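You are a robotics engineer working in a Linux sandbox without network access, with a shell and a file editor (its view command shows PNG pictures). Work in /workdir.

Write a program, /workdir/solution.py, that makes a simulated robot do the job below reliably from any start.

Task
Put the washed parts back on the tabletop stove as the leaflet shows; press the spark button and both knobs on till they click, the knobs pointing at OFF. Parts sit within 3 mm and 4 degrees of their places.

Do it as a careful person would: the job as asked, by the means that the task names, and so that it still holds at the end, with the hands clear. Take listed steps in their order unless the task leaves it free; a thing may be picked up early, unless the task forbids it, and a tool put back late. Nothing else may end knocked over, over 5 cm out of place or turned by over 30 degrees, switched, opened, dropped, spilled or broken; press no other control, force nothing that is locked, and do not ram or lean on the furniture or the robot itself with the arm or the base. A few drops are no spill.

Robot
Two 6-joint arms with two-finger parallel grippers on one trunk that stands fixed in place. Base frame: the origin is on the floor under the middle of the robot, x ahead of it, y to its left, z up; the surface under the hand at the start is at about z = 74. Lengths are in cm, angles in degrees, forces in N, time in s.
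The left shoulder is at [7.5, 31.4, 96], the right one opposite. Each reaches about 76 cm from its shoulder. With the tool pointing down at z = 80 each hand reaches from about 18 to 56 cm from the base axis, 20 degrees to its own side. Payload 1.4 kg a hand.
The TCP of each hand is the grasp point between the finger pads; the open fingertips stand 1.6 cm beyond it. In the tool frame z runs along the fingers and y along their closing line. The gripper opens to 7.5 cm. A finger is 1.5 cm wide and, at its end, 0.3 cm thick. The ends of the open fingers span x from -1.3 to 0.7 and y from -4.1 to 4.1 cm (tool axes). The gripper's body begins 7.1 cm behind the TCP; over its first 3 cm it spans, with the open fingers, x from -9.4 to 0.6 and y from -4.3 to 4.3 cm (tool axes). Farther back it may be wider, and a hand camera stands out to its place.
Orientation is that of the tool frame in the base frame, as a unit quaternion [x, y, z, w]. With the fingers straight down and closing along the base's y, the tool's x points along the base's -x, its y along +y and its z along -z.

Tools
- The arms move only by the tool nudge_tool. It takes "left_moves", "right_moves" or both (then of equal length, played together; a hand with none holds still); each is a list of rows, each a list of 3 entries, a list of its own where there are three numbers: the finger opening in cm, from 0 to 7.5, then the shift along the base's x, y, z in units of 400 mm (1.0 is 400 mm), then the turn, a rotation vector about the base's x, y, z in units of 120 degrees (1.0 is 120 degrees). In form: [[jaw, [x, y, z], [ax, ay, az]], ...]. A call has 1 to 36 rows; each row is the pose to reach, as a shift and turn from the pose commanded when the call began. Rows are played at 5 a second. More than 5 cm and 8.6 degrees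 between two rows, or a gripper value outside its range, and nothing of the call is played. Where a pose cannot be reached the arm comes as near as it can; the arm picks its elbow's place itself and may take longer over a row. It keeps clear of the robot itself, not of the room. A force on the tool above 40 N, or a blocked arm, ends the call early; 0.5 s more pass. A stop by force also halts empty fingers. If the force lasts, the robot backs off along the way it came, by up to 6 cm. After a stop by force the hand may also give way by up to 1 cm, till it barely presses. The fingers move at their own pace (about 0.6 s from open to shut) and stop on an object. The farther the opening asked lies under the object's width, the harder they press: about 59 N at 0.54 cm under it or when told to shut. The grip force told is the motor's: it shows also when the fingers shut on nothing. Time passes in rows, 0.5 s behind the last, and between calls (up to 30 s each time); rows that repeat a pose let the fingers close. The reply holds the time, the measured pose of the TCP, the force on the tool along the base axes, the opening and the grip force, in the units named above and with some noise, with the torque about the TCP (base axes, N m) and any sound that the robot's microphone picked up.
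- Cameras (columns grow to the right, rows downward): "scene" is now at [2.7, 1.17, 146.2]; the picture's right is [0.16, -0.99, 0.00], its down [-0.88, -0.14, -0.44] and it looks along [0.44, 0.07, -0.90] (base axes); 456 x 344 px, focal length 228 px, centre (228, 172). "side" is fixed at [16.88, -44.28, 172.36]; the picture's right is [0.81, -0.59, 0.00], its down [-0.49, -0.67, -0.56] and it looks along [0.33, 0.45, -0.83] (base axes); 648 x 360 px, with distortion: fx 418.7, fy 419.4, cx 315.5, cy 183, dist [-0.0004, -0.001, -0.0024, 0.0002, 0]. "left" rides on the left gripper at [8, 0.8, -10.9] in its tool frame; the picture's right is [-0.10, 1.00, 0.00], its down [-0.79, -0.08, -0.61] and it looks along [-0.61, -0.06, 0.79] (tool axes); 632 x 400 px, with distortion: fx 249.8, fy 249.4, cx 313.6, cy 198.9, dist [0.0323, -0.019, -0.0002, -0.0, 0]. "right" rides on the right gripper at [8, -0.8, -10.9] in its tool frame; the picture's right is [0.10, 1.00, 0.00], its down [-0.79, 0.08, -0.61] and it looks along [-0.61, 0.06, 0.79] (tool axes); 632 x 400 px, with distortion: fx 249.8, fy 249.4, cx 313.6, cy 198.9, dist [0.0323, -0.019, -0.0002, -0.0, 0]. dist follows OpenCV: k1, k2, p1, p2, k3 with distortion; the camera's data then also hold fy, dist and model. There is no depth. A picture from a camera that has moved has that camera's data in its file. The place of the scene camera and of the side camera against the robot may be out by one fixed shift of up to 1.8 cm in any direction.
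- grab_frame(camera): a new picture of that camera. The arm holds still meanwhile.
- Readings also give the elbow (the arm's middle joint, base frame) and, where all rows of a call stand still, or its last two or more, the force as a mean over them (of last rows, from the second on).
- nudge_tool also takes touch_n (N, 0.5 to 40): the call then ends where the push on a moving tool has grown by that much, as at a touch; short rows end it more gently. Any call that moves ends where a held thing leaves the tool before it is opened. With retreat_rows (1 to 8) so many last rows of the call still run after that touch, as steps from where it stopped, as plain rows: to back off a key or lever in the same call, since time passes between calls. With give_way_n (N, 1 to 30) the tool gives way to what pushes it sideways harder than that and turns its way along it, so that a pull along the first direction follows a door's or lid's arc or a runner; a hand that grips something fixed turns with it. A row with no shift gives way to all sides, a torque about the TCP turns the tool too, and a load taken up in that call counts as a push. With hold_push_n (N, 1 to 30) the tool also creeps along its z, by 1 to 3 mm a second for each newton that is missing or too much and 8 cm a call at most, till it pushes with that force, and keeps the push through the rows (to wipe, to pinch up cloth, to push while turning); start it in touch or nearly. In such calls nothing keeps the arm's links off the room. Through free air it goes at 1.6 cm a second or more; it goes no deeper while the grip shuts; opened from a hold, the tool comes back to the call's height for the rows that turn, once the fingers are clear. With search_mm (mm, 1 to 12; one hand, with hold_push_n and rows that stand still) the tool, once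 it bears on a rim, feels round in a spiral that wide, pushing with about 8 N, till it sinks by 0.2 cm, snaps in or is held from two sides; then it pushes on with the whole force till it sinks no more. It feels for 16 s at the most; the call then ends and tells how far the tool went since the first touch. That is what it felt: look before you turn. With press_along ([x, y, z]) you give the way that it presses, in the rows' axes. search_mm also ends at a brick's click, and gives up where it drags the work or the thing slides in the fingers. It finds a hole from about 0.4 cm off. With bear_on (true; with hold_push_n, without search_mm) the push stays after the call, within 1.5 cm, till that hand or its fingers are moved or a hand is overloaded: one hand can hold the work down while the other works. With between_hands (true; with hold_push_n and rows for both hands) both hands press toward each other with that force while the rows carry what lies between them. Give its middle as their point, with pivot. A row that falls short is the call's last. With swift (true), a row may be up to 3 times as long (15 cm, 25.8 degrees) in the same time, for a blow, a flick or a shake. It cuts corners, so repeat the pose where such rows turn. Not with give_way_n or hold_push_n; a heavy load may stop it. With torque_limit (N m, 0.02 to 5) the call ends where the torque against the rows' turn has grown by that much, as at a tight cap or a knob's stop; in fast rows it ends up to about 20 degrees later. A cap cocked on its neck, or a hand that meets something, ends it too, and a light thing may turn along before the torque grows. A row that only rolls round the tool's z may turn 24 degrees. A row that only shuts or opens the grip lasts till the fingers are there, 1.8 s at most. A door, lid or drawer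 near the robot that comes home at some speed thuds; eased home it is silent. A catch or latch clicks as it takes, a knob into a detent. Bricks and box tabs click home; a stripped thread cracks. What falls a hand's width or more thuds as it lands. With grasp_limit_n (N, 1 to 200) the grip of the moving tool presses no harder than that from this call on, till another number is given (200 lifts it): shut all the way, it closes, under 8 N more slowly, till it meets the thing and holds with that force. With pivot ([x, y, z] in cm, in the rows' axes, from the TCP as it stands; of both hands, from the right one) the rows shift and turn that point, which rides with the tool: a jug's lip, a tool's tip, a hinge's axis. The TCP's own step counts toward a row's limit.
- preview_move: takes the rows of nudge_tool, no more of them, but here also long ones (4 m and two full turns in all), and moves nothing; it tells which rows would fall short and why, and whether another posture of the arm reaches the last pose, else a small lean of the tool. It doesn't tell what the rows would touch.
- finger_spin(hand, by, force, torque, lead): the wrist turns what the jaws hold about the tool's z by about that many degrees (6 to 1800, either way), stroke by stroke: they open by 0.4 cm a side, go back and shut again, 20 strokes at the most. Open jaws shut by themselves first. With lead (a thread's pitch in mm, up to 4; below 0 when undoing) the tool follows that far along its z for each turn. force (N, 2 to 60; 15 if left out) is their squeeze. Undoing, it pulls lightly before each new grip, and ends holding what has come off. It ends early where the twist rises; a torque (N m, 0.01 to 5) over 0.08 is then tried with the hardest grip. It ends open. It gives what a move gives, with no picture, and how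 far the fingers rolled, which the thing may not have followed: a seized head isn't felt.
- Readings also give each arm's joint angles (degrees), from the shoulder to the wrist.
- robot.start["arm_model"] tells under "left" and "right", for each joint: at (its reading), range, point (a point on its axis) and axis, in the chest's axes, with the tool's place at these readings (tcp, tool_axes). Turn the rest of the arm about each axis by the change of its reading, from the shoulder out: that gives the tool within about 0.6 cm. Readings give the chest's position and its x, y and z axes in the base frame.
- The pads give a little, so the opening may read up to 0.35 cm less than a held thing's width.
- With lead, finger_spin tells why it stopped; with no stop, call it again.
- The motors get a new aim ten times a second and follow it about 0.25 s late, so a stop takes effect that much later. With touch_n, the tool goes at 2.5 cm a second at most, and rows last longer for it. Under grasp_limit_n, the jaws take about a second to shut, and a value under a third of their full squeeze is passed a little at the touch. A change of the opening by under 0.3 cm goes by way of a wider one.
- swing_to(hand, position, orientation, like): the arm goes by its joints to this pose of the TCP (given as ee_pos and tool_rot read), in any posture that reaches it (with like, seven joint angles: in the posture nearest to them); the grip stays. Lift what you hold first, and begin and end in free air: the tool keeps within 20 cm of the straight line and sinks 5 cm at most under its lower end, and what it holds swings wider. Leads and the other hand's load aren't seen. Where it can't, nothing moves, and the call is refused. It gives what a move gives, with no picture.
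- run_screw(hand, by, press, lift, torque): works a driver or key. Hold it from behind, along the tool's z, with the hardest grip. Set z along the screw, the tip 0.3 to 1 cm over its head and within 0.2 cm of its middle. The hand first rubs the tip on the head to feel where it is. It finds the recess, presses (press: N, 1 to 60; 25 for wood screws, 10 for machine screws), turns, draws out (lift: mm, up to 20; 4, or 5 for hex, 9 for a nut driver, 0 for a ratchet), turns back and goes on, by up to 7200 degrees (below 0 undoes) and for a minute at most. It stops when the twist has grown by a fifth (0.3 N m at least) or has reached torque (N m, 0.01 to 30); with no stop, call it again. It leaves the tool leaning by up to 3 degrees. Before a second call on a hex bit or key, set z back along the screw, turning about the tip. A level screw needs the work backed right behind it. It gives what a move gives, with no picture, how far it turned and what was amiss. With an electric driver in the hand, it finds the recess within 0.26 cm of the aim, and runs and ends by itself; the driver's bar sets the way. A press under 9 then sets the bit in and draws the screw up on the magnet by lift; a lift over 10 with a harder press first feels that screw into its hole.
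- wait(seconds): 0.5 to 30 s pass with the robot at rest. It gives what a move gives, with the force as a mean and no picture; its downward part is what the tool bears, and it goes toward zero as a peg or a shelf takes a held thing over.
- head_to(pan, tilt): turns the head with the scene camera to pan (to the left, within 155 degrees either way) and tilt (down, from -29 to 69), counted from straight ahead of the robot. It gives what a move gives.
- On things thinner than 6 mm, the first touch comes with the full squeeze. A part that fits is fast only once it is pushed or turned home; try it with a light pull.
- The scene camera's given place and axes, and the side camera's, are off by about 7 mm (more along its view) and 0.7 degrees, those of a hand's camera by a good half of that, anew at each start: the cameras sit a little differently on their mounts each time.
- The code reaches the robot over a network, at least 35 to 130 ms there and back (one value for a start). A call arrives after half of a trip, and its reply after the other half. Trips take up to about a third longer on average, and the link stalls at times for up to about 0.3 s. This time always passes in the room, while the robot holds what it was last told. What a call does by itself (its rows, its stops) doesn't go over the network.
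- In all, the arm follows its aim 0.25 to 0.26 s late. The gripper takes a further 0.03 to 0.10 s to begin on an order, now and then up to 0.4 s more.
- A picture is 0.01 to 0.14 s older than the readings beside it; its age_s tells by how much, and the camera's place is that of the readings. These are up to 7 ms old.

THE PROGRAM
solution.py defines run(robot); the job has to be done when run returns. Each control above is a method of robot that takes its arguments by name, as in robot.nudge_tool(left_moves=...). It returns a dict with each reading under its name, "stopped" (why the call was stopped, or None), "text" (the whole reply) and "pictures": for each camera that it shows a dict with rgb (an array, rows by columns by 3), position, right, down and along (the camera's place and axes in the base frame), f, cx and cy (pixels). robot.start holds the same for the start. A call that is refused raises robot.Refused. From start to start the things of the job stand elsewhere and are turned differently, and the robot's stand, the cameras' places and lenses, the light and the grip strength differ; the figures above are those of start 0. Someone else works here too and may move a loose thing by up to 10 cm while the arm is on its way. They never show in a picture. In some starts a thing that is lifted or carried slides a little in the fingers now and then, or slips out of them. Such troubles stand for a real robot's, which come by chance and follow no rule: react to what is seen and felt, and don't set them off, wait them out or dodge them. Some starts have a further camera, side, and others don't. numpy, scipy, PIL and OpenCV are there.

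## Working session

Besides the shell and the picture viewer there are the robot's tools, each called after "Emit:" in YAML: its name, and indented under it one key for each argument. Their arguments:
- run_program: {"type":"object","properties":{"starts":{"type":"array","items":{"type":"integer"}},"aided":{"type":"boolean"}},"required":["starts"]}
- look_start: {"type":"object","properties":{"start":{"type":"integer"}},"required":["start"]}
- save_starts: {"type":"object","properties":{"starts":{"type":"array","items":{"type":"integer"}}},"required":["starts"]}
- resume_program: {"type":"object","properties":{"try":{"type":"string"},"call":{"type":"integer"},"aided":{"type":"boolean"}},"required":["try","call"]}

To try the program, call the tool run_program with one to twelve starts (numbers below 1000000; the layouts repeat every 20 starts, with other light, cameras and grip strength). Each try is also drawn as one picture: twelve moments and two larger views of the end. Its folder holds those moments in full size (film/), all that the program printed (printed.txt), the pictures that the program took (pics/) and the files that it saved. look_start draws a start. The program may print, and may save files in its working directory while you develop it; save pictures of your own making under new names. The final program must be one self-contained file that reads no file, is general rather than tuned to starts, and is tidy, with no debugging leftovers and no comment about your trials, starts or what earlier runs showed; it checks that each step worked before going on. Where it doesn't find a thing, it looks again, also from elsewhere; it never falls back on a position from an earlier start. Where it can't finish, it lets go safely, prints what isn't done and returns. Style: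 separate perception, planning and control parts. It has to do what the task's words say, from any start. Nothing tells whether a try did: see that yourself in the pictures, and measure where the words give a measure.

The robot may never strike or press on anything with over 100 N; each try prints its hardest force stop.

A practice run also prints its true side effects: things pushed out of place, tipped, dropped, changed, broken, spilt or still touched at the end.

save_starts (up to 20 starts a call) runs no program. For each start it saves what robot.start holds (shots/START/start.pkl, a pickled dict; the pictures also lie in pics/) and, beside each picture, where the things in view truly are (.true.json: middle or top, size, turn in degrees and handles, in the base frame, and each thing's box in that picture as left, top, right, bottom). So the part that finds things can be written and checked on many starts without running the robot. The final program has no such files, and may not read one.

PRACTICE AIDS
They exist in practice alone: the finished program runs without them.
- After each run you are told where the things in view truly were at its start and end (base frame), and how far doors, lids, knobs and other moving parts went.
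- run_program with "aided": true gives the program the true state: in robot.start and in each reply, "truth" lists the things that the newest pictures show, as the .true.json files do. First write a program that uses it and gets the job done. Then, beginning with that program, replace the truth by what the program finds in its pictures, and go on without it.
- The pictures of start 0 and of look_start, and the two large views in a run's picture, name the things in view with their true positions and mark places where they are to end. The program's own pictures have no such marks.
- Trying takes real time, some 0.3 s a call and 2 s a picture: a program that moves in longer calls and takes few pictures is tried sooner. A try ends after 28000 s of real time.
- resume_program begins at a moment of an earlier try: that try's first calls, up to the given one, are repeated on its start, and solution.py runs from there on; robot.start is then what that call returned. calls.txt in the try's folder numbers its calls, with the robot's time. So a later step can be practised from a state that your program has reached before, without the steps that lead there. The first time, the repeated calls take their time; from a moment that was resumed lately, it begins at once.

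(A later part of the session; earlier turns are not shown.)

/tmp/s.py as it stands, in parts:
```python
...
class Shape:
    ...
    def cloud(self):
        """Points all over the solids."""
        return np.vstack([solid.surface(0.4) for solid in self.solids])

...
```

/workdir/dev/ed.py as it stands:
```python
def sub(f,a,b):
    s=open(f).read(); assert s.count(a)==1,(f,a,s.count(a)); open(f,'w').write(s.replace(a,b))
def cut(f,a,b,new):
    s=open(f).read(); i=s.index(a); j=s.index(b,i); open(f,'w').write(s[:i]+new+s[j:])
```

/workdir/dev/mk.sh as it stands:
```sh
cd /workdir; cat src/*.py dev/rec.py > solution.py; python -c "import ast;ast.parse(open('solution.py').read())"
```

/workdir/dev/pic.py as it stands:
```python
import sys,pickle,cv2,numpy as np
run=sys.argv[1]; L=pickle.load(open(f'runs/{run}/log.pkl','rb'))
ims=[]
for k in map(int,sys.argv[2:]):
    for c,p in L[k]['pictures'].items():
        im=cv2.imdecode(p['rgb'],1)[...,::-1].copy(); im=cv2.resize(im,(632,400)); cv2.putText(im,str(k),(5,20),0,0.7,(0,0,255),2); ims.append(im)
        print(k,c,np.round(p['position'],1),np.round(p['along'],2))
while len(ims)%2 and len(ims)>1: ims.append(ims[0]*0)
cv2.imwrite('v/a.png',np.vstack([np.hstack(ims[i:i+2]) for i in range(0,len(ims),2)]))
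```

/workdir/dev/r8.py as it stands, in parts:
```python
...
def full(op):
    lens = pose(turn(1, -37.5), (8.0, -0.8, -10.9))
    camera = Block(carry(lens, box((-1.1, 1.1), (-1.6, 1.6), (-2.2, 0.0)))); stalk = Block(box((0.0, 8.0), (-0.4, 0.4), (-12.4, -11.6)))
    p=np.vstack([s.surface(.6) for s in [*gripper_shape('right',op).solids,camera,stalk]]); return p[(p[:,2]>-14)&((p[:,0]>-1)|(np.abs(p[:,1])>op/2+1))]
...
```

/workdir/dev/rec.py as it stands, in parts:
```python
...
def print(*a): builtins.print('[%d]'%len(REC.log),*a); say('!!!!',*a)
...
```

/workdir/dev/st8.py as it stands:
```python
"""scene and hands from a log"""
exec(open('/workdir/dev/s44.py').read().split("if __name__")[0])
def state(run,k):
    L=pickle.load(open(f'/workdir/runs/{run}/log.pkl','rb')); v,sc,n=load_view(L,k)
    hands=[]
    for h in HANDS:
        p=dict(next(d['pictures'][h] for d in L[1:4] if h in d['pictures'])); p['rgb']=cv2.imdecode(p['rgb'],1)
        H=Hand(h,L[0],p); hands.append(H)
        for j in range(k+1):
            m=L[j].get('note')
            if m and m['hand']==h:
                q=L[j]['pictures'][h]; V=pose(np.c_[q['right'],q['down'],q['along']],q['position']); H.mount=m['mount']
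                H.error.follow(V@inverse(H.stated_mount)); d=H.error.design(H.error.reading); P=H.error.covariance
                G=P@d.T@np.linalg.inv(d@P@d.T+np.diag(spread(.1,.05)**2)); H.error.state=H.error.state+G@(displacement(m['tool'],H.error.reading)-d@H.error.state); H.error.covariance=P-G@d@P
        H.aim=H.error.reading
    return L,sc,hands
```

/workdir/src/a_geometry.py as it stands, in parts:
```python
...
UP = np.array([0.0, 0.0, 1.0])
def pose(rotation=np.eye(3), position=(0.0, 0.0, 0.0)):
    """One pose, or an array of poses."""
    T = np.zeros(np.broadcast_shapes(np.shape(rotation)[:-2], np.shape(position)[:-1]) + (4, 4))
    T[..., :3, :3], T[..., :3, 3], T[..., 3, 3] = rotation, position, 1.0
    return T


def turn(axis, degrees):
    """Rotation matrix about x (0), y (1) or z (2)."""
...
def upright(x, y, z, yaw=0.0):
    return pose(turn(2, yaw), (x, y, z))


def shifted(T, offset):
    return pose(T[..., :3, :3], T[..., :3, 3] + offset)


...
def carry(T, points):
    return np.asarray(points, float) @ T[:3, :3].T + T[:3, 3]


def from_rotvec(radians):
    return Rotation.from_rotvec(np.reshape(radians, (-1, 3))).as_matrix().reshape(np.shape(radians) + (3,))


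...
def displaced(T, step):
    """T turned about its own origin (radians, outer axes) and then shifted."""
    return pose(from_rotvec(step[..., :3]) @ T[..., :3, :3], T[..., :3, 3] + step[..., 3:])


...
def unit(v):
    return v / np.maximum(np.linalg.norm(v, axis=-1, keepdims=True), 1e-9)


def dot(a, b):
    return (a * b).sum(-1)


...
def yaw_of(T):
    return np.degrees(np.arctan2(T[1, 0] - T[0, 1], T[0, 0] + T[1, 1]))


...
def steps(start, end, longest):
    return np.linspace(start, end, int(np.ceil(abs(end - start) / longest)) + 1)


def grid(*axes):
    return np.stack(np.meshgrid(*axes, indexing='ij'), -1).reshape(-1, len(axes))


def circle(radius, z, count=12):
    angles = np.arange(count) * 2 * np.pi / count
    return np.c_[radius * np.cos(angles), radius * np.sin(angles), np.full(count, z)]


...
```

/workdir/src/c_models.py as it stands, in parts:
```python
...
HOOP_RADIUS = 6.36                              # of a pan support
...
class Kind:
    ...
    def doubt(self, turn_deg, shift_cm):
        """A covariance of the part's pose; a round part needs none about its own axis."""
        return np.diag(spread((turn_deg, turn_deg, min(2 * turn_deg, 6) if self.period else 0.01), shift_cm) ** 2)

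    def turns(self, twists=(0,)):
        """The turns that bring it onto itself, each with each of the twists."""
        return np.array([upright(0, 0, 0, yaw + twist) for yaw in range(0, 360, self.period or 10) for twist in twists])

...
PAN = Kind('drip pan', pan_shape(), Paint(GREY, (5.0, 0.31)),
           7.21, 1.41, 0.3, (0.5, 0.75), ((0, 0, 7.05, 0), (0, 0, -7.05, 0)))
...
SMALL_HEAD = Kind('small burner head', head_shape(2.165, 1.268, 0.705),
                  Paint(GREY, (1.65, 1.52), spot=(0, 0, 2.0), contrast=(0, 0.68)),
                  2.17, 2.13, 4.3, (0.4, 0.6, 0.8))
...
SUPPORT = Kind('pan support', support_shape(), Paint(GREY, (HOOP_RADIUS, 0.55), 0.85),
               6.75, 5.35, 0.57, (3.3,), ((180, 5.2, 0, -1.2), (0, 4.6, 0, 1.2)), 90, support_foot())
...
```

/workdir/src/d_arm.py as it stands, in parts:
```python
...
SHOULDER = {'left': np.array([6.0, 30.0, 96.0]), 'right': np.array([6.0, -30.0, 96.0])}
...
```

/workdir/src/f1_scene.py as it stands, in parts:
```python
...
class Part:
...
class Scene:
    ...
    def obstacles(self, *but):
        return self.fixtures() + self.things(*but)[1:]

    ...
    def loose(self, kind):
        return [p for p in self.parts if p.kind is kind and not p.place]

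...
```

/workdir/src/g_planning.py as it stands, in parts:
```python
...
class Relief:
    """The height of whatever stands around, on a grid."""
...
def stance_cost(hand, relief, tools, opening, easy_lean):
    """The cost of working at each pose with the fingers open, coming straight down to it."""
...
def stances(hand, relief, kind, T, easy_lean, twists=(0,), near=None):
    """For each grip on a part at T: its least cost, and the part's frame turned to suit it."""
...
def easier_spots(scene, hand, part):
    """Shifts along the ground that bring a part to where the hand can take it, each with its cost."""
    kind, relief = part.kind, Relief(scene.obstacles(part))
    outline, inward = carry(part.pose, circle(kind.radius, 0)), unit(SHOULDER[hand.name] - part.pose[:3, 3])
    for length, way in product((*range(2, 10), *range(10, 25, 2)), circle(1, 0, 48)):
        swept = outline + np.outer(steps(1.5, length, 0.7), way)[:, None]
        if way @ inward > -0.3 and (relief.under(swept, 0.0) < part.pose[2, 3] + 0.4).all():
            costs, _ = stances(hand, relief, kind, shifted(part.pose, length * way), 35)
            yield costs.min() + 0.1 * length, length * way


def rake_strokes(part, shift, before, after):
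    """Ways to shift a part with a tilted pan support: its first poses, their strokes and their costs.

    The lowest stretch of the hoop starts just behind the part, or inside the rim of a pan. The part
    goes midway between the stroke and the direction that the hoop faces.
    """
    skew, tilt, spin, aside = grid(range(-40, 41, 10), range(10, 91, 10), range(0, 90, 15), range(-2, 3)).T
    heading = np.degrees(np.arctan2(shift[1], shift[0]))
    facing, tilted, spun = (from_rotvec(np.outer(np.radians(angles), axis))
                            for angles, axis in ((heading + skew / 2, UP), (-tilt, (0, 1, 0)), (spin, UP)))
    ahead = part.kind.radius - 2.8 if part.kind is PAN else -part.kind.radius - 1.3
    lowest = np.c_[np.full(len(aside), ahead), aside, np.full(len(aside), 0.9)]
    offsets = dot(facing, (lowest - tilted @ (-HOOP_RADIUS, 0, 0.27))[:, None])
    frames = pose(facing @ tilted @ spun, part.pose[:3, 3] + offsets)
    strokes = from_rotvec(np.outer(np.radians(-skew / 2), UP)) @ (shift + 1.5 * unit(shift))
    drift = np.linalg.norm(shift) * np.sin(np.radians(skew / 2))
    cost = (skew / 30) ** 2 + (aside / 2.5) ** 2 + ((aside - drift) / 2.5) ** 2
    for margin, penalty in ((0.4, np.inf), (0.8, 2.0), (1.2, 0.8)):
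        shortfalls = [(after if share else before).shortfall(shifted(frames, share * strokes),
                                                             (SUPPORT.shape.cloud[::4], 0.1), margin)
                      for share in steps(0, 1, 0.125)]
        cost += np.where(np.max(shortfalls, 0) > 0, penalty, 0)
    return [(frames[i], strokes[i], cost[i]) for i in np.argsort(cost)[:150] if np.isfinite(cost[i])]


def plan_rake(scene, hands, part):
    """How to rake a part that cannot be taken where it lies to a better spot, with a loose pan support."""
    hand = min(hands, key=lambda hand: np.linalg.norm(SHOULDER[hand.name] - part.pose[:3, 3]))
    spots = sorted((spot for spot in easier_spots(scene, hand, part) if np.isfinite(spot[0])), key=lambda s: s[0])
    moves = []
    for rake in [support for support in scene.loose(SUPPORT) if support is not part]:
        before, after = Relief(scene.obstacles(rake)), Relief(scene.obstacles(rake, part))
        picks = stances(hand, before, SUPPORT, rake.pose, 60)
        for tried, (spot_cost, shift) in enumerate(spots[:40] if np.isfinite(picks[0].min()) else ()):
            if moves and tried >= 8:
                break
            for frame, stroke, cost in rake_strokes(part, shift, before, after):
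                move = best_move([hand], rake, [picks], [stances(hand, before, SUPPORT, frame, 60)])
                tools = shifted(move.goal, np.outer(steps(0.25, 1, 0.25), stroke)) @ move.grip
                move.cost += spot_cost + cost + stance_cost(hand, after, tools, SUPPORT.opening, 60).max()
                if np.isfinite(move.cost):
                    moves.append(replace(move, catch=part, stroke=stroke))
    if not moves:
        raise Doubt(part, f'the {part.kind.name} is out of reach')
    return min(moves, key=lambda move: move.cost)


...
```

```bash
cd /workdir && cat > dev/r12.py <<'E'
exec(open('/workdir/dev/st8.py').read())
L,sc,hands=state('025_start50',191); hand=hands[1]
sc.parts=[p for p in sc.parts if p.kind is not SMALL_HEAD]
part=Part(SMALL_HEAD,upright(float(sys.argv[1]),float(sys.argv[2]),74),SMALL_HEAD.doubt(1,.1)); sc.parts.append(part)
rake=[p for p in sc.loose(SUPPORT) if p.pose[1,3]<0][0]; rake.pose=upright(41.4,-34.5,74.6,0)
print(sc.leaflets[0].round(2)); print([b[:3,3].round(1) for b in sc.boards],[round(yaw_of(b)) for b in sc.boards])
print([(p.kind.name,p.pose[:3,3].round(1)) for p in sc.parts])
rel=Relief(sc.obstacles(part))
print('     ',' '.join('%5.0f'%y for y in range(-2,-36,-2)))
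for x in (66,67,68,69,70,71,72,73,74):
    print(x,'  ',' '.join('%5.1f'%stances(hand,rel,SMALL_HEAD,upright(x,y,74),35)[0].min() for y in range(-2,-36,-2)))
before, after = Relief(sc.obstacles(rake)), Relief(sc.obstacles(rake, part))
picks = stances(hand, before, SUPPORT, rake.pose, 60)
for c,shift in sorted(easier_spots(sc,hand,part),key=lambda s:s[0])[:12]:
    S=rake_strokes(part, shift, before, after); ok=[]
    for frame,stroke,cost in S:
        d=stances(hand, before, SUPPORT, frame, 60); ok.append((np.isfinite(d[0].min()),np.isfinite((d[0]+picks[0]).min())))
    print(round(c,1),shift.round(1),len(S),np.sum(ok,0))
E
OMP_NUM_THREADS=1 python dev/r12.py 72 -10; python dev/pic.py 025_start50 191
```

```text
[[ 0.55  0.19 -0.81 85.56]
 [-0.1   0.98  0.17  5.6 ]
 [ 0.83 -0.01  0.56 87.01]
 [ 0.    0.    0.    1.  ]]
[array([53.1, 41.9, 74.6]), array([ 50.7, -28.2,  74.6])] [0, 3]
[('large flame ring', array([ 52.4, -17.5,  74.6])), ('pan support', array([ 41.4, -34.5,  74.6])), ('small flame ring', array([57.8, 32.9, 74.6])), ('drip pan', array([54.6, 16.9, 80.6])), ('large burner cap', array([48.8, 32.9, 74.6])), ('pan support', array([43.6, 47.7, 74.8])), ('large burner head', array([54.5, 16.9, 81.6])), ('stove knob', array([39.8, 33. , 74.6])), ('small burner cap', array([ 43.5, -16.9,  74.5])), ('stove knob', array([ 33.8, -23.2,  74.5])), ('spark button', array([ 50.9, -26.3,  74.7])), ('drip pan', array([54.3, -2.1, 80.6])), ('small burner head', array([ 72., -10.,  74.]))]
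         -2    -4    -6    -8   -10   -12   -14   -16   -18   -20   -22   -24   -26   -28   -30   -32   -34
66      inf   inf   inf   inf   inf   inf   3.5   2.4   2.0   1.8   1.8   1.8   1.8   1.8   1.8   1.8   1.8
67      inf   inf   inf   inf   inf   inf   3.0   2.5   2.1   2.1   2.1   2.1   2.0   1.9   1.9   1.9   1.9
68      inf   inf   inf   inf   inf   7.2   2.8   2.2   2.2   2.1   2.1   2.1   2.1   2.1   2.1   2.1   2.1
69      inf   inf   inf   inf   inf   inf   3.2   2.2   1.8   1.8   1.8   1.6   1.8   1.8   1.8   2.1   2.2
70      inf   inf   inf   inf   inf   6.1   3.0   2.2   1.7   1.7   1.7   1.7   1.7   1.7   1.7   1.7   1.8
71      inf   inf   inf   inf   inf   inf   3.2   2.3   1.9   1.8   1.8   1.8   1.7   1.7   1.7   1.7   1.7
72      inf   inf   inf   inf   inf   3.8   4.0   2.7   2.3   2.0   2.0   2.0   1.9   1.9   1.9   1.9   1.9
73      inf   inf   inf   inf   inf   5.0   4.2   3.5   3.1   2.7   2.5   2.3   2.2   2.1   2.1   2.1   2.2
74      inf   inf   inf   inf   inf   7.5   5.6   4.9   4.2   3.6   3.3   3.1   2.9   2.8   2.8   2.8   2.9
2.7 [-2.3 -5.5  0. ] 0 0.0
2.9 [-3.5 -6.1  0. ] 0 0.0
3.1 [-1.9 -4.6  0. ] 0 0.0
3.6 [-2.  -3.5  0. ] 0 0.0
3.8 [-3.5 -3.5  0. ] 0 0.0
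4.0 [-1.5 -3.7  0. ] 0 0.0
4.5 [-1.1 -2.8  0. ] 0 0.0
4.5 [-2.8 -2.8  0. ] 0 0.0
4.6 [-2.4 -3.2  0. ] 0 0.0
6.1 [-2.1 -2.1  0. ] 0 0.0
6.3 [-1.8 -2.4  0. ] 0 0.0
7.3 [-1.5 -2.6  0. ] 0 0.0
191 right [ 47.4 -10.3  91.8] [ 0.94  0.08 -0.32]
```

View /workdir/v/a.png

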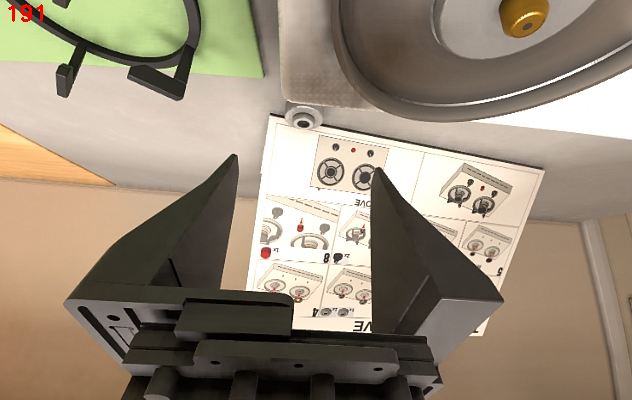

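```bash
cd /workdir && cat > /tmp/e.py <<'E'
exec(open('dev/ed.py').read())
sub('src/g_planning.py',"""    outline, inward = carry(part.pose, circle(kind.radius, 0)), unit(SHOULDER[hand.name] - part.pose[:3, 3])
    for length, way in product((*range(2, 10), *range(10, 25, 2)), circle(1, 0, 48)):""","""    outline, inward = carry(part.pose, circle(kind.radius - 0.4, 0)), unit(SHOULDER[hand.name] - part.pose[:3, 3])
    for length, way in product((*range(2, 10), *range(10, 25, 2)), circle(1, 0, 72)):""")
E
python /tmp/e.py; sh dev/mk.sh; cat dev/ba.py | head -20; (OMP_NUM_THREADS=1 python dev/r12.py 68.5 -3.5 | tail -12 > /tmp/a.txt & OMP_NUM_THREADS=1 python dev/r12.py 71.3 -10 | tail -12 > /tmp/b.txt; wait; cat /tmp/a.txt; echo; cat /tmp/b.txt)
```

```text
"""development only: bundle adjustment of model dimensions from edges"""
import sys,os; sys.path.insert(0,'/workdir/dev')
from ld import *; from mont import mont
import glob
for f in sorted(glob.glob('/workdir/src/*.py')):
    exec(compile(open(f).read(),f,'exec'))
np.set_printoptions(precision=3,suppress=True,linewidth=170)
def draw(view,items,scale=2,others=(),flip=True,crop=None,gamma=.7,color=(255,0,255)):
    im=cv2.resize((255*(view.rgb[...,::-1]/255)**gamma).astype('u1'),None,fx=scale,fy=scale,interpolation=cv2.INTER_CUBIC)
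    C=inverse(view.camera); pl=[(s,C@T) for s,T in items]; oth=[(s,C@T) for s,T in others]
    for i,(s,T) in enumerate(pl):
        e=view.edges_of(s,T,pl[:i]+pl[i+1:]+oth)
        for u in view.pixels(carry(T,e.points)):
            cv2.circle(im,tuple(np.round(((u+.5)*scale-.5)*8).astype(int)),6 if scale>1.5 else 3,color,-1,cv2.LINE_AA,3)
        for m in s.marks:
            u=view.pixels(carry(T,[*m[:2],0])); cv2.circle(im,tuple(np.round(((u+.5)*scale-.5)*8).astype(int)),12,(0,255,0),-1,cv2.LINE_AA,3)
    if crop is not None:
        u=view.project(crop[0]); x,y=(u*scale).astype(int); h=int(crop[1]*scale)
        im=cv2.copyMakeBorder(im,h+2000,h+2000,h+2000,h+2000,0)[y+2000:y+2000+2*h,x+2000:x+2000+2*h]
    return im[::-1,::-1].copy() if flip else im
3.3 [  2.1 -11.8   0. ] 0 0.0
3.4 [  2.4 -13.8   0. ] 0 0.0
3.5 [  1.6 -17.9   0. ] 0 0.0
3.5 [  2.8 -15.8   0. ] 0 0.0
3.7 [  1.7 -19.9   0. ] 0 0.0
3.8 [  3.1 -17.7   0. ] 0 0.0
3.9 [  1.9 -21.9   0. ] 0 0.0
4.0 [  3.5 -19.7   0. ] 0 0.0
4.1 [  3.1 -11.6   0. ] 2 [1 1]
4.2 [  3.8 -21.7   0. ] 0 0.0
4.4 [  4.2 -23.6   0. ] 0 0.0
4.7 [ 1.7 -9.8  0. ] 0 0.0

2.5 [-1.4 -7.9  0. ] 0 0.0
2.6 [-1.6 -8.9  0. ] 0 0.0
2.7 [-0.7 -8.   0. ] 0 0.0
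2.7 [-1.7 -9.8  0. ] 0 0.0
2.7 [-0.6 -7.   0. ] 0 0.0
2.7 [-1.  -5.9  0. ] 0 0.0
2.7 [-1.6 -5.8  0. ] 0 0.0
2.7 [-1.2 -6.9  0. ] 0 0.0
2.7 [-0.8 -9.   0. ] 0 0.0
2.8 [-0. -7.  0.] 0 0.0
2.8 [ -0.9 -10.    0. ] 0 0.0
2.8 [-1.7 -4.7  0. ] 0 0.0
```

```bash
cd /workdir && cat src/a_geometry.py && sed -n 1,268p src/c_models.py
```

```text
"""Reassemble the tabletop stove in the order of its leaflet.

Lengths are in cm, angles in degrees unless a name says otherwise. A pose is a 4 x 4 matrix.
"""
from dataclasses import dataclass, replace
from functools import cached_property, lru_cache
from itertools import product

import cv2
import numpy as np
from scipy.spatial import ConvexHull
from scipy.spatial.transform import Rotation

# ======================================================================================
# Geometry
# ======================================================================================

UP = np.array([0.0, 0.0, 1.0])


def pose(rotation=np.eye(3), position=(0.0, 0.0, 0.0)):
    """One pose, or an array of poses."""
    T = np.zeros(np.broadcast_shapes(np.shape(rotation)[:-2], np.shape(position)[:-1]) + (4, 4))
    T[..., :3, :3], T[..., :3, 3], T[..., 3, 3] = rotation, position, 1.0
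    return T


def turn(axis, degrees):
    """Rotation matrix about x (0), y (1) or z (2)."""
    c, s = np.cos(np.radians(degrees)), np.sin(np.radians(degrees))
    i, j = (axis + 1) % 3, (axis + 2) % 3
    R = np.eye(3)
    R[i, i], R[i, j], R[j, i], R[j, j] = c, -s, s, c
    return R


def upright(x, y, z, yaw=0.0):
    return pose(turn(2, yaw), (x, y, z))


def shifted(T, offset):
    return pose(T[..., :3, :3], T[..., :3, 3] + offset)


def raised(T, height):
    return shifted(T, np.multiply.outer(height, UP))


def inverse(T):
    return pose(T[:3, :3].T, -T[:3, :3].T @ T[:3, 3])


def carry(T, points):
    return np.asarray(points, float) @ T[:3, :3].T + T[:3, 3]


def from_rotvec(radians):
    return Rotation.from_rotvec(np.reshape(radians, (-1, 3))).as_matrix().reshape(np.shape(radians) + (3,))


def to_rotvec(R):
    return Rotation.from_matrix(R).as_rotvec()


def displaced(T, step):
    """T turned about its own origin (radians, outer axes) and then shifted."""
    return pose(from_rotvec(step[..., :3]) @ T[..., :3, :3], T[..., :3, 3] + step[..., 3:])


def displacement(T, origin):
    """The step that takes `origin` to T; the inverse of displaced()."""
    return np.r_[to_rotvec(T[:3, :3] @ origin[:3, :3].T), T[:3, 3] - origin[:3, 3]]


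def unit(v):
    return v / np.maximum(np.linalg.norm(v, axis=-1, keepdims=True), 1e-9)


def dot(a, b):
    return (a * b).sum(-1)


def wrap(degrees, period=360.0):
    return (degrees + period / 2) % period - period / 2


def yaw_of(T):
    return np.degrees(np.arctan2(T[1, 0] - T[0, 1], T[0, 0] + T[1, 1]))


def lean_of(T):
    return np.degrees(np.arccos(np.clip(T[2, 2], -1, 1)))


def gap_between(a, b):
    """Horizontal distance between the origins of two poses."""
    return float(np.hypot(*(a[:2, 3] - b[:2, 3])))


def level(difference):
    """The horizontal part of a difference of poses."""
    return difference[:3, 3] * [1, 1, 0]


def steps(start, end, longest):
    return np.linspace(start, end, int(np.ceil(abs(end - start) / longest)) + 1)


def grid(*axes):
    return np.stack(np.meshgrid(*axes, indexing='ij'), -1).reshape(-1, len(axes))


def circle(radius, z, count=12):
    angles = np.arange(count) * 2 * np.pi / count
    return np.c_[radius * np.cos(angles), radius * np.sin(angles), np.full(count, z)]


def spread(turn_deg, shift_cm):
    """Standard deviations of a pose: about x, y, z, then along x, y, z."""
    return np.r_[np.radians(np.broadcast_to(turn_deg, 3)), np.broadcast_to(shift_cm, 3)]


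# ======================================================================================
# Models of the gripper, the stove and its parts
# ======================================================================================

TABLE, BOARD_TOP, STOVE_TOP = 74.0, 74.6, 80.6
STOVE_HALF, BOARD_HALF = np.array([13.0, 19.0]), np.array([17.5, 13.5])
BURNER_X, STEM_X, SIDE_Y = 3.97, -8.84, 9.51    # on the stove's top: x to its back, y to its left
HOOP_RADIUS = 6.36                              # of a pan support
FULL_OPENING = 7.5


def box(xs, ys, zs):
    return [(x, y, z) for x in xs for y in ys for z in zs]


def pointing(yaw, tilt=0.0):
    """Tool rotation: fingers down, camera behind them as seen along yaw, leaning on by tilt."""
    return turn(2, yaw) @ turn(1, 180.0 - tilt)


def gripper_shape(hand, opening):
    """The fingers' outline and the solids of the whole gripper, in the tool's frame."""
    shape = Shape(tone=-1, spacing=0.3)
    plate_side = 1 if hand == 'left' else -1
    for side in (1, -1):
        def at(*corners):
            return np.array(corners) * [1, side, 1] + [0, side * opening / 2, 0]

        tip, knee, root, pad, heel, back, top = at(
            (0.615, 0.293, 1.6), (0.652, 0.753, -1.143), (0.65, 2.13, -4.4), (0.615, 0.0, 1.6),
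            (-0.478, 0.0, 1.63), (-1.763, 0.0, 0.218), (-4.975, 0.215, -3.372))
        inner, front = [0, -side, 0], [1, 0, 0]
        shape.line(tip, knee, front, [-1, side, 0]).line(knee, root, front, [-1, side, 0])
        shape.line(pad, tip, front, UP, spacing=0.1).line(pad, heel, inner, UP, spacing=0.2)
        shape.line(heel, back, inner, [-1, 0, 1]).line(back, top, inner, [-1, 0, 1])
        waist = [(0.64, 0.0, -1.13), (0.64, 0.75, -1.13), (-2.93, 0.08, -1.13), (-2.93, 0.75, -1.13)]
        end = [(0.61, 0.0, 1.6), (0.61, 0.28, 1.6), (-0.47, 0.0, 1.62), (-0.47, 0.28, 1.62),
               (-1.73, 0.0, 0.19), (-1.73, 0.5, 0.19)]
        base = [(0.66, 2.55, -5.3), (0.66, 2.6, -7.2), (0.66, 0.1, -7.2), (-8.4, 0.45, -7.2),
                (-8.4, 2.6, -7.2), (-6.7, 2.55, -5.3)]
        shape.solids += [Block(at(*end, *waist), 0.08), Block(at(*waist, *base), 0.12)]
        if side == plate_side:
            shape.solids.append(Block(at(*box((-9.4, 0.7), (-3.4, 2.8), (-8.4, -6.2)))))
    shape.solids.append(Block(box((-9.4, 0.7), (-4.5, 4.5), (-18.0, -7.0))))
    return shape


def finger_outline(hand, opening):
    shape = gripper_shape(hand, opening)
    shape.solids = []
    return shape


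@lru_cache(None)
def gripper_cloud(hand, opening, spacing=1.0):
    """Points on the gripper and its camera, with the room that each of them should keep."""
    lens = pose(turn(1, -37.5), (8.0, 0.8 if hand == 'left' else -0.8, -10.9))
    camera = Block(carry(lens, box((-1.1, 1.1), (-1.6, 1.6), (-2.2, 0.0))))
    stalk = Block(box((0.0, 8.0), (-0.4, 0.4), (-12.4, -11.6)))
    points = np.vstack([solid.surface(spacing) for solid in [*gripper_shape(hand, opening).solids, camera, stalk]])
    points = points[points[:, 2] > -14]
    return points, 0.12 + 0.035 * (1.6 - points[:, 2])


def stove_shape():
    shape = Shape(tone=-1)
    (half_x, half_y), seat = STOVE_HALF, 0.81
    for side, jet in ((1, 1.005), (-1, 0.703)):
        x, y = side * half_x, side * half_y
        shape.line([x, 1 - half_y, 0], [x, half_y - 1, 0], UP, [side, 0, 0], 0.89, 1.0, tone=1, crease=0)
        shape.line([1 - half_x, y, 0], [half_x - 1, y, 0], UP, [0, side, 0], 0.89, 1.0, tone=1, crease=0)
        y = side * SIDE_Y
        shape.lathe([(0, 0, 0), (3, 0, 1), (3, 0.46, 0), (2.79, seat, 0), (0, seat, 0)], (BURNER_X, y))
        shape.lathe([(0, seat, 0), (jet, seat, 1), (jet, 1.7, 0), (jet - 0.17, 2.07, 0), (0, 2.07, 0)],
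                    (BURNER_X, y))
        shape.marks += [(-5.13, y + 0.085, 0.72, 1.9), (-6.183, y, 0.6, 0.9),    # OFF and its arrow
                        (-8.82, y + 3.426, 0.9, 1.2), (-11.879, y, 0.7, 1.4)]    # HI and LO
    for y in (-SIDE_Y, 0, SIDE_Y):
        shape.lathe([(0, 0, 0), (0.4, 0, 1), (0.4, 0.915, 0), (0.21, 1.215, 0), (0, 1.215, 0)], (STEM_X, y))
    shape.marks.append((-11.314, 0.061, 0.8, 2.5))    # SPARK
    bevelled = [box((dx - half_x, half_x - dx), (dy - half_y, half_y - dy), (TABLE - STOVE_TOP, -dz))
                for dx, dy, dz in 0.52 * (1 - np.eye(3))]
    shape.solids.append(Block(np.vstack(bevelled), -0.15))
    return shape


def sheet_shape(half_x, half_y, thickness):
    """A flat rectangle whose face is the plane z = 0."""
    shape = Shape(tone=1, spacing=1.0)
    for side in (1, -1):
        x, y = side * half_x, side * half_y
        shape.line([x, -half_y, 0], [x, half_y, 0], UP, [side, 0, 0])
        shape.line([-half_x, y, 0], [half_x, y, 0], UP, [0, side, 0])
    shape.solids.append(Block(box((-half_x, half_x), (-half_y, half_y), (-thickness, 0)), -0.05))
    return shape


def pan_shape():
    return Shape(spacing=0.4).lathe([(3.116, 0, 1), (7.14, 0, 1), (7.206, 1.409, 0.5), (6.912, 1.409, 0.5),
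                                     (6.7, 0.31, 0), (3.116, 0.31, 0.3)])


def head_shape(radius, boss, bore):
    return Shape(spacing=0.2).lathe([
        (0, 0, 0), (radius, 0, 1), (radius, 1.425, 0.3), (radius - 0.1, 1.523, 0.3), (boss, 1.523, 0.5),
        (boss, 1.79, 0), (boss - 0.19, 2.126, 0.5), (bore, 2.126, 1), (bore, 1.7, 0), (0, 1.7, 0)])


def ring_shape(radius, bore):
    return Shape(spacing=0.2).lathe([(bore, 0, 1), (radius, 0, 1), (radius, 1.28, 0), (bore, 1.28, 0.5)])


def cap_shape(radius):
    return Shape(tone=-1, spacing=0.2).lathe([
        (0, 0, 0), (radius - 1.1, 0, 0), (radius - 1.0, 0.56, 0), (radius, 0.56, 1), (radius, 1.19, 0),
        (0.6 * radius, 1.32, 0), (0, 1.4, 0)])


def support_foot():
    return Shape(tone=-1, spacing=0.4).lathe([(5.974, 0, 0), (6.752, 0, 0), (6.752, 0.548, 0), (5.974, 0.548, 0)])


def support_shape():
    shape = support_foot()
    for yaw in (0, 90, 180, 270):
        frame = upright(0, 0, 0, yaw)
        shape.prism([(6.032, 0.35), (6.68, 0.35), (6.684, 4.22), (5.815, 4.22)], 0.557, frame, crease=0)
        shape.prism([(3.992, 4.023), (6.687, 4.023), (6.687, 5.067), (6.438, 5.345), (3.326, 5.345),
                     (3.326, 4.688)], 0.569, frame, crease=0)
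    return shape


def knob_foot():
    return Shape(tone=-1, spacing=0.2).lathe([(0, 0, 0), (1.905, 0, 1), (1.905, 1.08, 0), (1.705, 1.33, 0),
                                              (0, 1.33, 0)])


def knob_shape():
    """The knob, with its white pointer along x."""
    shape = knob_foot()
    shape.prism([(-1.688, 1.03), (1.688, 1.03), (1.688, 2.774), (-1.688, 2.774)], 1.179, np.eye(4), 0.354,
                crease=0)
    pointer = [(0.212, -0.158, 2.774), (1.561, -0.158, 2.774), (1.561, 0.158, 2.774), (0.212, 0.158, 2.774)]
    for i in range(4):
        shape.line(pointer[i - 1], pointer[i], UP, UP, spacing=0.15)
    return shape


def button_shape():
    return Shape(spacing=0.15).lathe([(0, 0, 0), (1.097, 0, 1), (1.097, 1.773, 0), (0.899, 1.971, 0),
                                      (0, 1.971, 0)])


GREY = [(0.76, 1.08), (0.78, 1.08)]    # ranges of green to red, and of blue to green
BRASS = [(0.55, 1.02), (0.0, 0.76)]
RED = [(0.0, 0.55), (0.0, 2.0)]


@dataclass
class Paint:
    """The colours by which a part is told from others of a like outline."""
    colour: list
    face: tuple                   # radius and height of a circle that has this colour
    shade: float = np.inf         # its greatest brightness against the ground around
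    spot: tuple = (0, 0, 0)       # a telling point
    contrast: tuple = None        # the range of that point's brightness against the face


@dataclass(eq=False)
class Kind:
    """A kind of part. Its frame has its origin in the middle of its foot."""
    name: str
    shape: Shape
    paint: Paint
    radius: float
    height: float
    width: float          # of what the fingers pinch
    tips: tuple           # heights for the fingertips, the best first
    pinches: tuple = ((0, 0, 0, 0),)    # heading, x, y, and the change of x with the tool's lean
    period: int = 0       # the turn that brings it onto itself; 0 if it is round
    foot: Shape = None    # the round portion of a part that is not round
    twists: tuple = (0,)  # turns by which the closing fingers can bring it round

    @property
    def opening(self):
        return min(self.width + 1.8, FULL_OPENING)

    def doubt(self, turn_deg, shift_cm):
        """A covariance of the part's pose; a round part needs none about its own axis."""
        return np.diag(spread((turn_deg, turn_deg, min(2 * turn_deg, 6) if self.period else 0.01), shift_cm) ** 2)

    def turns(self, twists=(0,)):
        """The turns that bring it onto itself, each with each of the twists."""
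        return np.array([upright(0, 0, 0, yaw + twist) for yaw in range(0, 360, self.period or 10) for twist in twists])

    @cached_property
    def grips(self):
        """Poses of the tool in the part's frame, and what each costs for being shallow or short.

        At the end of the arm's reach a disc may be pinched short of its middle.
        """
        rows = []
        for tilt in (*range(-20, 45, 5), 45, 47.5, 50, 52.5, 55, 60, 65):
            sine = np.sin(np.radians(tilt))
            shorts = (0, 0.7, 1.3) if self.width > 4 and 40 <= tilt <= 55 else (0,)
            for heading, x, y, slide in self.pinches:
                R = pointing(heading, tilt)
                contact = R @ [0.5 * sine, 0, 1.6]
                lowest = min(R[2] @ [0.615, 0, 1.6], R[2] @ [-0.478, 0, 1.63])
                rows += [(pose(R, (x + slide * sine - short - contact[0], y - contact[1], tip - lowest)),
                          2 * (tip - self.tips[0]) + 1.5 * short ** 2) for tip in self.tips for short in shorts]
        return [np.array(column) for column in zip(*rows)]


STOVE = stove_shape()
BOARD = sheet_shape(*BOARD_HALF, BOARD_TOP - TABLE)
LEAFLET = sheet_shape(15.0, 21.5, 0.3)

PAN = Kind('drip pan', pan_shape(), Paint(GREY, (5.0, 0.31)),
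           7.21, 1.41, 0.3, (0.5, 0.75), ((0, 0, 7.05, 0), (0, 0, -7.05, 0)))
LARGE_HEAD = Kind('large burner head', head_shape(2.815, 1.924, 1.009),
                  Paint(GREY, (2.3, 1.52), spot=(0, 0, 1.9), contrast=(0, 0.68)),
                  2.82, 2.13, 5.6, (0.4, 0.6, 0.8))
SMALL_HEAD = Kind('small burner head', head_shape(2.165, 1.268, 0.705),
                  Paint(GREY, (1.65, 1.52), spot=(0, 0, 2.0), contrast=(0, 0.68)),
                  2.17, 2.13, 4.3, (0.4, 0.6, 0.8))
LARGE_RING = Kind('large flame ring', ring_shape(2.88, 1.965), Paint(BRASS, (2.35, 1.3)),
                  2.88, 1.3, 5.8, (0.25, 0.5, 0.75))
SMALL_RING = Kind('small flame ring', ring_shape(2.247, 1.324), Paint(BRASS, (1.75, 1.3)),
                  2.25, 1.3, 4.5, (0.25, 0.5, 0.75))
LARGE_CAP = Kind('large burner cap', cap_shape(2.911), Paint(GREY, (1.9, 1.3), 0.72, (0, 0, 1.4), (0.75, 1.7)),
                 2.91, 1.4, 5.8, (0.55, 0.75))
SMALL_CAP = Kind('small burner cap', cap_shape(2.25), Paint(GREY, (1.4, 1.3), 0.72, (0, 0, 1.4), (0.75, 1.7)),
                 2.25, 1.4, 4.5, (0.55, 0.75))
SUPPORT = Kind('pan support', support_shape(), Paint(GREY, (HOOP_RADIUS, 0.55), 0.85),
               6.75, 5.35, 0.57, (3.3,), ((180, 5.2, 0, -1.2), (0, 4.6, 0, 1.2)), 90, support_foot())
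KNOB = Kind('stove knob', knob_shape(), Paint(GREY, (1.35, 1.33), 1.05, (0.9, 0, 2.77), (1.45, np.inf)),
            1.9, 2.77, 1.18, (1.65,), ((0, 0, 0, 0), (180, 0, 0, 0)), 360, knob_foot(), twists=(0, -12, 12, -22, 22))
BUTTON = Kind('spark button', button_shape(), Paint(RED, (0.5, 1.97)), 1.1, 1.97, 2.2, (0.7,))
KINDS = (PAN, SUPPORT, LARGE_HEAD, SMALL_HEAD, LARGE_RING, SMALL_RING, LARGE_CAP, SMALL_CAP, KNOB, BUTTON)


@dataclass(eq=False)
class Place:
    """Where a part belongs on the stove."""
    name: str
    kind: Kind
    local: np.ndarray
    depth: float          # how far the part goes down over what receives it
    stop: float           # how far short of that it may stop while it is held
    clicks: bool = False


def leaflet_places():
    """The places in the leaflet's order; the large burner is the left one."""
    sides = (('left', SIDE_Y), ('right', -SIDE_Y))
    layers = [((PAN, PAN), 0.0, 0, 0.81, 0.3), ((LARGE_HEAD, SMALL_HEAD), 0.81, 0, 1.26, 0.35),
              ((LARGE_RING, SMALL_RING), 2.34, 0, 0.7, 0.3), ((LARGE_CAP, SMALL_CAP), 3.08, 0, 0.6, 0.4),
              ((SUPPORT, SUPPORT), 0.3, 45, 1.1, 0.35)]
    places = [Place(f'{side} {kind.name}', kind, upright(BURNER_X, y, z, yaw), depth, stop)
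              for kinds, z, yaw, depth, stop in layers for kind, (side, y) in zip(kinds, sides)]
    places += [Place(f'{side} {KNOB.name}', KNOB, upright(STEM_X, y, 0.03), 1.2, 0.7, True) for side, y in sides]
    return places + [Place(BUTTON.name, BUTTON, upright(STEM_X, 0, 0.03), 1.2, 0.7, True)]


PLACES = leaflet_places()
```

```bash
cd /workdir && cp -r src dev/old/src_025b && cat > /tmp/e.py <<'E'
exec(open('dev/ed.py').read())
cut('src/g_planning.py','def rake_strokes(','def plan_rake(','''def rake_strokes(part, shift, before, after):
    """Ways to shift a part with a tilted pan support: its first poses, their strokes and their costs.

    The lowest stretch of the hoop starts just behind the part, or inside the rim of a pan, and may
    swing round on its way. The part goes midway between that way and the direction that the hoop faces.
    """
    skew, swing, tilt, spin, aside = grid(range(-40, 41, 10), range(-60, 61, 20), range(10, 91, 10),
                                          range(0, 90, 15), range(-2, 3)).T
    heading = np.degrees(np.arctan2(shift[1], shift[0]))
    facing, swung, tilted, spun, skewed = (
        from_rotvec(np.outer(np.radians(angles), axis)) for angles, axis in
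        ((heading + (skew - swing) / 2, UP), (swing, UP), (-tilt, (0, 1, 0)), (spin, UP), (-skew / 2, UP)))
    ahead = part.kind.radius - 2.8 if part.kind is PAN else -part.kind.radius - 1.3
    lowest = dot(facing, np.c_[np.full(len(aside), ahead), aside, np.full(len(aside), 0.9)][:, None])
    to_middle = facing @ tilted @ (HOOP_RADIUS, 0, -0.27)
    frames = pose(facing @ tilted @ spun, part.pose[:3, 3] + lowest + to_middle)
    strokes = np.c_[np.outer(np.radians(swing), UP),
                    skewed @ (shift + 2.5 * unit(shift)) + dot(swung, to_middle[:, None]) - to_middle]
    drift = np.linalg.norm(shift) * np.sin(np.radians(skew / 2))
    cost = (skew / 30) ** 2 + (swing / 45) ** 2 + (aside / 2.5) ** 2 + ((aside - drift) / 2.5) ** 2
    for (margin, penalty), share in product(((0.4, np.inf), (0.8, 0.5), (1.2, 0.2)), steps(0, 1, 0.125)):
        left = np.flatnonzero(np.isfinite(cost))
        if len(left):
            shortfall = (after if share else before).shortfall(displaced(frames[left], share * strokes[left]),
                                                               (SUPPORT.shape.cloud[::4], 0.1), margin)
            cost[left[shortfall > 0]] += penalty
    return [(frames[i], strokes[i], cost[i]) for i in np.argsort(cost)[:150] if np.isfinite(cost[i])]


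''')
sub('src/g_planning.py',"tools = shifted(move.goal, np.outer(steps(0.25, 1, 0.25), stroke)) @ move.grip","tools = displaced(move.goal, np.outer(steps(0.25, 1, 0.25), stroke)) @ move.grip")
E
python /tmp/e.py; sed -i 's/print(round(c,1),shift.round(1),len(S),np.sum(ok,0))/print(round(c,1),shift.round(1),len(S),np.sum(ok,0),[(np.degrees(s[1][2]).round(),s[2].round(1)) for s,o in zip(S,ok) if o[1]][:3])/' dev/r12.py; time (OMP_NUM_THREADS=1 python dev/r12.py 68.5 -3.5 | tail -12 > /tmp/a.txt & OMP_NUM_THREADS=1 python dev/r12.py 71.3 -10 | tail -12 > /tmp/b.txt; wait; cat /tmp/a.txt; echo; cat /tmp/b.txt)
```

```text
3.3 [  2.1 -11.8   0. ] 14 [0 0] []
3.4 [  2.4 -13.8   0. ] 9 [0 0] []
3.5 [  1.6 -17.9   0. ] 0 0.0 []
3.5 [  2.8 -15.8   0. ] 7 [0 0] []
3.7 [  1.7 -19.9   0. ] 0 0.0 []
3.8 [  3.1 -17.7   0. ] 3 [0 0] []
3.9 [  1.9 -21.9   0. ] 0 0.0 []
4.0 [  3.5 -19.7   0. ] 0 0.0 []
4.1 [  3.1 -11.6   0. ] 17 [3 0] []
4.2 [  3.8 -21.7   0. ] 0 0.0 []
4.4 [  4.2 -23.6   0. ] 0 0.0 []
4.7 [ 1.7 -9.8  0. ] 30 [2 0] []

2.5 [-1.4 -7.9  0. ] 0 0.0 []
2.6 [-1.6 -8.9  0. ] 0 0.0 []
2.7 [-0.7 -8.   0. ] 0 0.0 []
2.7 [-1.7 -9.8  0. ] 0 0.0 []
2.7 [-0.6 -7.   0. ] 0 0.0 []
2.7 [-1.  -5.9  0. ] 0 0.0 []
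2.7 [-1.6 -5.8  0. ] 0 0.0 []
2.7 [-1.2 -6.9  0. ] 0 0.0 []
2.7 [-0.8 -9.   0. ] 0 0.0 []
2.8 [-0. -7.  0.] 1 [0 0] []
2.8 [ -0.9 -10.    0. ] 0 0.0 []
2.8 [-1.7 -4.7  0. ] 0 0.0 []
real	0m33.095s
user	0m59.757s
sys	0m5.495s
```

```bash
cd /workdir && cat > dev/r13.py <<'E'
exec(open('/workdir/dev/st8.py').read())
L,sc,hands=state('025_start50',191); hand=hands[1]
sc.parts=[p for p in sc.parts if p.kind is not SMALL_HEAD]
rake=[p for p in sc.loose(SUPPORT) if p.pose[1,3]<0][0]; rake.pose=upright(41.4,-34.5,74.6,0)
rel=Relief(sc.obstacles(rake)); picks=stances(hand,rel,SUPPORT,rake.pose,60)
grips=SUPPORT.grips[0]; okg=np.flatnonzero(np.isfinite(picks[0]))
ys=np.arange(1,-17,-2.); xs=np.arange(66,73.1,.5)
for face in map(float,sys.argv[1:]):
  for tilt in (40,50,60,70,80,90):
    best=None
    for spin in range(0,90,15):
        R0=turn(2,face)@turn(1,-tilt); R=R0@turn(2,spin); mid=R0@(HOOP_RADIUS,0,-.27)
        F=pose(R,grid(ys,xs,[74.9])[:,[1,0,2]]+mid)
        ok=rel.shortfall(F,(SUPPORT.shape.cloud[::4],.1),.4)<=0
        if not ok.any(): continue
        T=(F[ok][:,None]@SUPPORT.turns()[None])[:,:,None]@grips[okg][None,None]
        c=np.full((len(F),4*len(okg)),np.inf); c[ok]=stance_cost(hand,rel,T.reshape(-1,4,4),SUPPORT.opening,60).reshape(ok.sum(),-1)
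        c=c.reshape(len(ys),len(xs),-1); f=np.isfinite(c).any(1); n=np.cumprod(f,0).sum(0); g=n.argmax()
        if best is None or n[g]>best[0]: best=(n[g],spin,g,['%.1f-%.1f'%(xs[r].min(),xs[r].max()) if r.any() else '-' for r in np.isfinite(c[:,:,g])])
    if best: print(face,tilt,best[1],' '.join('%10s'%b for b in best[3]))
print('ys',ys)
E
(OMP_NUM_THREADS=1 python dev/r13.py -30 -45 -60 > /tmp/a.txt & OMP_NUM_THREADS=1 python dev/r13.py -75 -90 -105 > /tmp/b.txt; wait; cat /tmp/a.txt /tmp/b.txt); for r in 025_start50 025_start70 025_start110 025_start150 025_start90; do echo $r; ls runs/$r | head -20 | tr '\n' ' '; cat runs/$r/printed.txt | head -8; done
```

```text
-30.0 40 0  67.0-67.5  67.5-68.0  67.0-69.0  67.0-69.0  67.0-69.0  67.0-68.5  67.0-68.0          -          -
-30.0 50 0  68.0-68.0  68.0-69.0  68.0-70.0  67.5-71.0  67.5-71.0  67.5-70.5  67.5-70.0  69.5-69.5  69.5-69.5
-30.0 60 15  69.0-73.0  69.0-73.0  68.5-73.0  68.5-72.5  68.5-72.0  68.5-72.0  68.5-71.0  68.5-70.5  69.0-70.5
-30.0 70 15  69.0-72.5  69.0-72.5  69.0-72.0  73.0-73.0  70.5-72.5  69.0-72.0  69.0-72.0  68.5-71.5  69.0-71.0
-30.0 80 30  70.0-71.5  70.5-73.0  72.0-73.0  71.5-73.0  70.0-73.0  70.0-72.0  72.5-72.5  69.0-72.0  69.0-71.5
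-30.0 90 45  71.0-72.0  71.0-73.0          -          -          -  70.5-71.0          -          -          -
-45.0 40 15  68.0-68.0  68.0-69.0  67.5-69.0  67.5-68.5  67.5-68.5  67.5-68.0  67.5-67.5  67.0-67.0          -
-45.0 50 0  68.0-68.0  69.0-69.5  68.0-70.5  67.0-70.5  67.0-69.5  67.0-69.5  67.0-69.0          -          -
-45.0 60 15  68.5-70.0  68.5-71.0  68.5-72.0  68.5-71.5  68.5-71.0  68.5-70.5  68.5-70.0  69.0-69.5  69.0-69.0
-45.0 70 15  69.0-71.5  69.5-73.0  69.0-72.5  69.0-72.0  68.5-71.5  68.5-71.5  68.5-70.5  69.0-70.5  69.0-70.0
-45.0 80 30  70.0-73.0  70.0-73.0  70.0-71.5  69.5-72.5  70.5-72.0  71.0-71.5  70.0-71.0  69.5-71.0  69.0-70.5
-45.0 90 0          -          -          -          -          -          -          -          -          -
-60.0 40 15  68.0-68.5  68.0-69.0  68.0-69.0  68.0-68.5  68.0-68.0  67.5-68.0  67.0-67.5  67.0-67.0          -
-60.0 50 15  68.0-68.5  68.0-70.0  68.0-70.0  68.5-69.5  68.0-69.0  67.5-69.0  67.5-68.5  67.5-68.0          -
-60.0 60 15  68.5-69.0  68.5-70.5  68.5-71.0  68.5-70.5  68.5-70.0  67.5-69.5  68.0-69.0  68.0-69.0          -
-60.0 70 15  69.0-69.5  69.0-71.0  69.5-71.5  69.0-71.0  68.5-70.5  68.0-70.5  68.0-70.0  68.0-69.5  69.0-69.0
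-60.0 80 0          -          -          -          -          -          -          -          -          -
-60.0 90 0          -          -          -          -          -          -          -          -          -
ys [  1.  -1.  -3.  -5.  -7.  -9. -11. -13. -15.]
-75.0 40 0          -          -          -          -          -          -          -          -          -
-75.0 50 0          -          -          -          -          -          -          -          -          -
-75.0 60 0          -          -          -          -          -          -          -          -          -
-75.0 70 0          -          -          -          -          -          -          -          -          -
-75.0 80 0          -          -          -          -          -          -          -          -          -
-75.0 90 0          -          -          -          -          -          -          -          -          -
-90.0 40 0          -          -          -          -          -          -          -          -          -
-90.0 50 0          -          -          -          -          -          -          -          -          -
-90.0 60 0          -          -          -          -          -          -          -          -          -
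-90.0 70 0          -          -          -          -          -          -          -          -          -
-90.0 80 0          -          -          -          -          -          -          -          -          -
-90.0 90 0          -          -          -          -          -          -          -          -          -
-105.0 40 0          -          -          -          -          -          -          -          -          -
-105.0 50 0          -          -          -          -          -          -          -          -          -
-105.0 60 0          -          -          -          -          -          -          -          -          -
-105.0 70 0          -          -          -          -          -          -          -          -          -
-105.0 80 0          -          -          -          -          -          -          -          -          -
-105.0 90 0          -          -          -          -          -          -          -          -          -
ys [  1.  -1.  -3.  -5.  -7.  -9. -11. -13. -15.]
025_start50
calls.txt dev.txt film film.png log.pkl pics printed.txt solution.py [189] the small burner head is out of reach; trying again
[192] the small burner head is out of reach; trying again
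[195] the small burner head is out of reach; trying again
[198] the small burner head is out of reach; trying again
[201] the small burner head is out of reach; trying again
[204] the small burner head is out of reach; trying again
[210] the small burner head is out of reach; trying again
[214] the small burner head is out of reach; trying again
025_start70
calls.txt dev.txt film film.png log.pkl pics printed.txt solution.py [453] All parts are in their places.
025_start110
calls.txt dev.txt film film.png log.pkl pics printed.txt solution.py [216] the large flame ring has slipped from the fingers; trying again
[291] the large burner cap has slipped from the fingers; trying again
[466] All parts are in their places.
025_start150
calls.txt dev.txt film film.png log.pkl pics printed.txt solution.py [158] the large burner head has slipped from the fingers; trying again
[532] All parts are in their places.
025_start90
calls.txt dev.txt film film.png log.pkl pics printed.txt solution.py [141] the pan support has slipped from the fingers; trying again
[182] the small burner head cannot be taken as planned; trying again
[183] the small burner head is out of reach; trying again
[194] the small burner head is not where it was; trying again
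[194] the right arm has no free way; trying again
[194] the right arm has no free way; trying again
[194] the right arm has no free way; trying again
[194] the right arm has no free way; trying again
```

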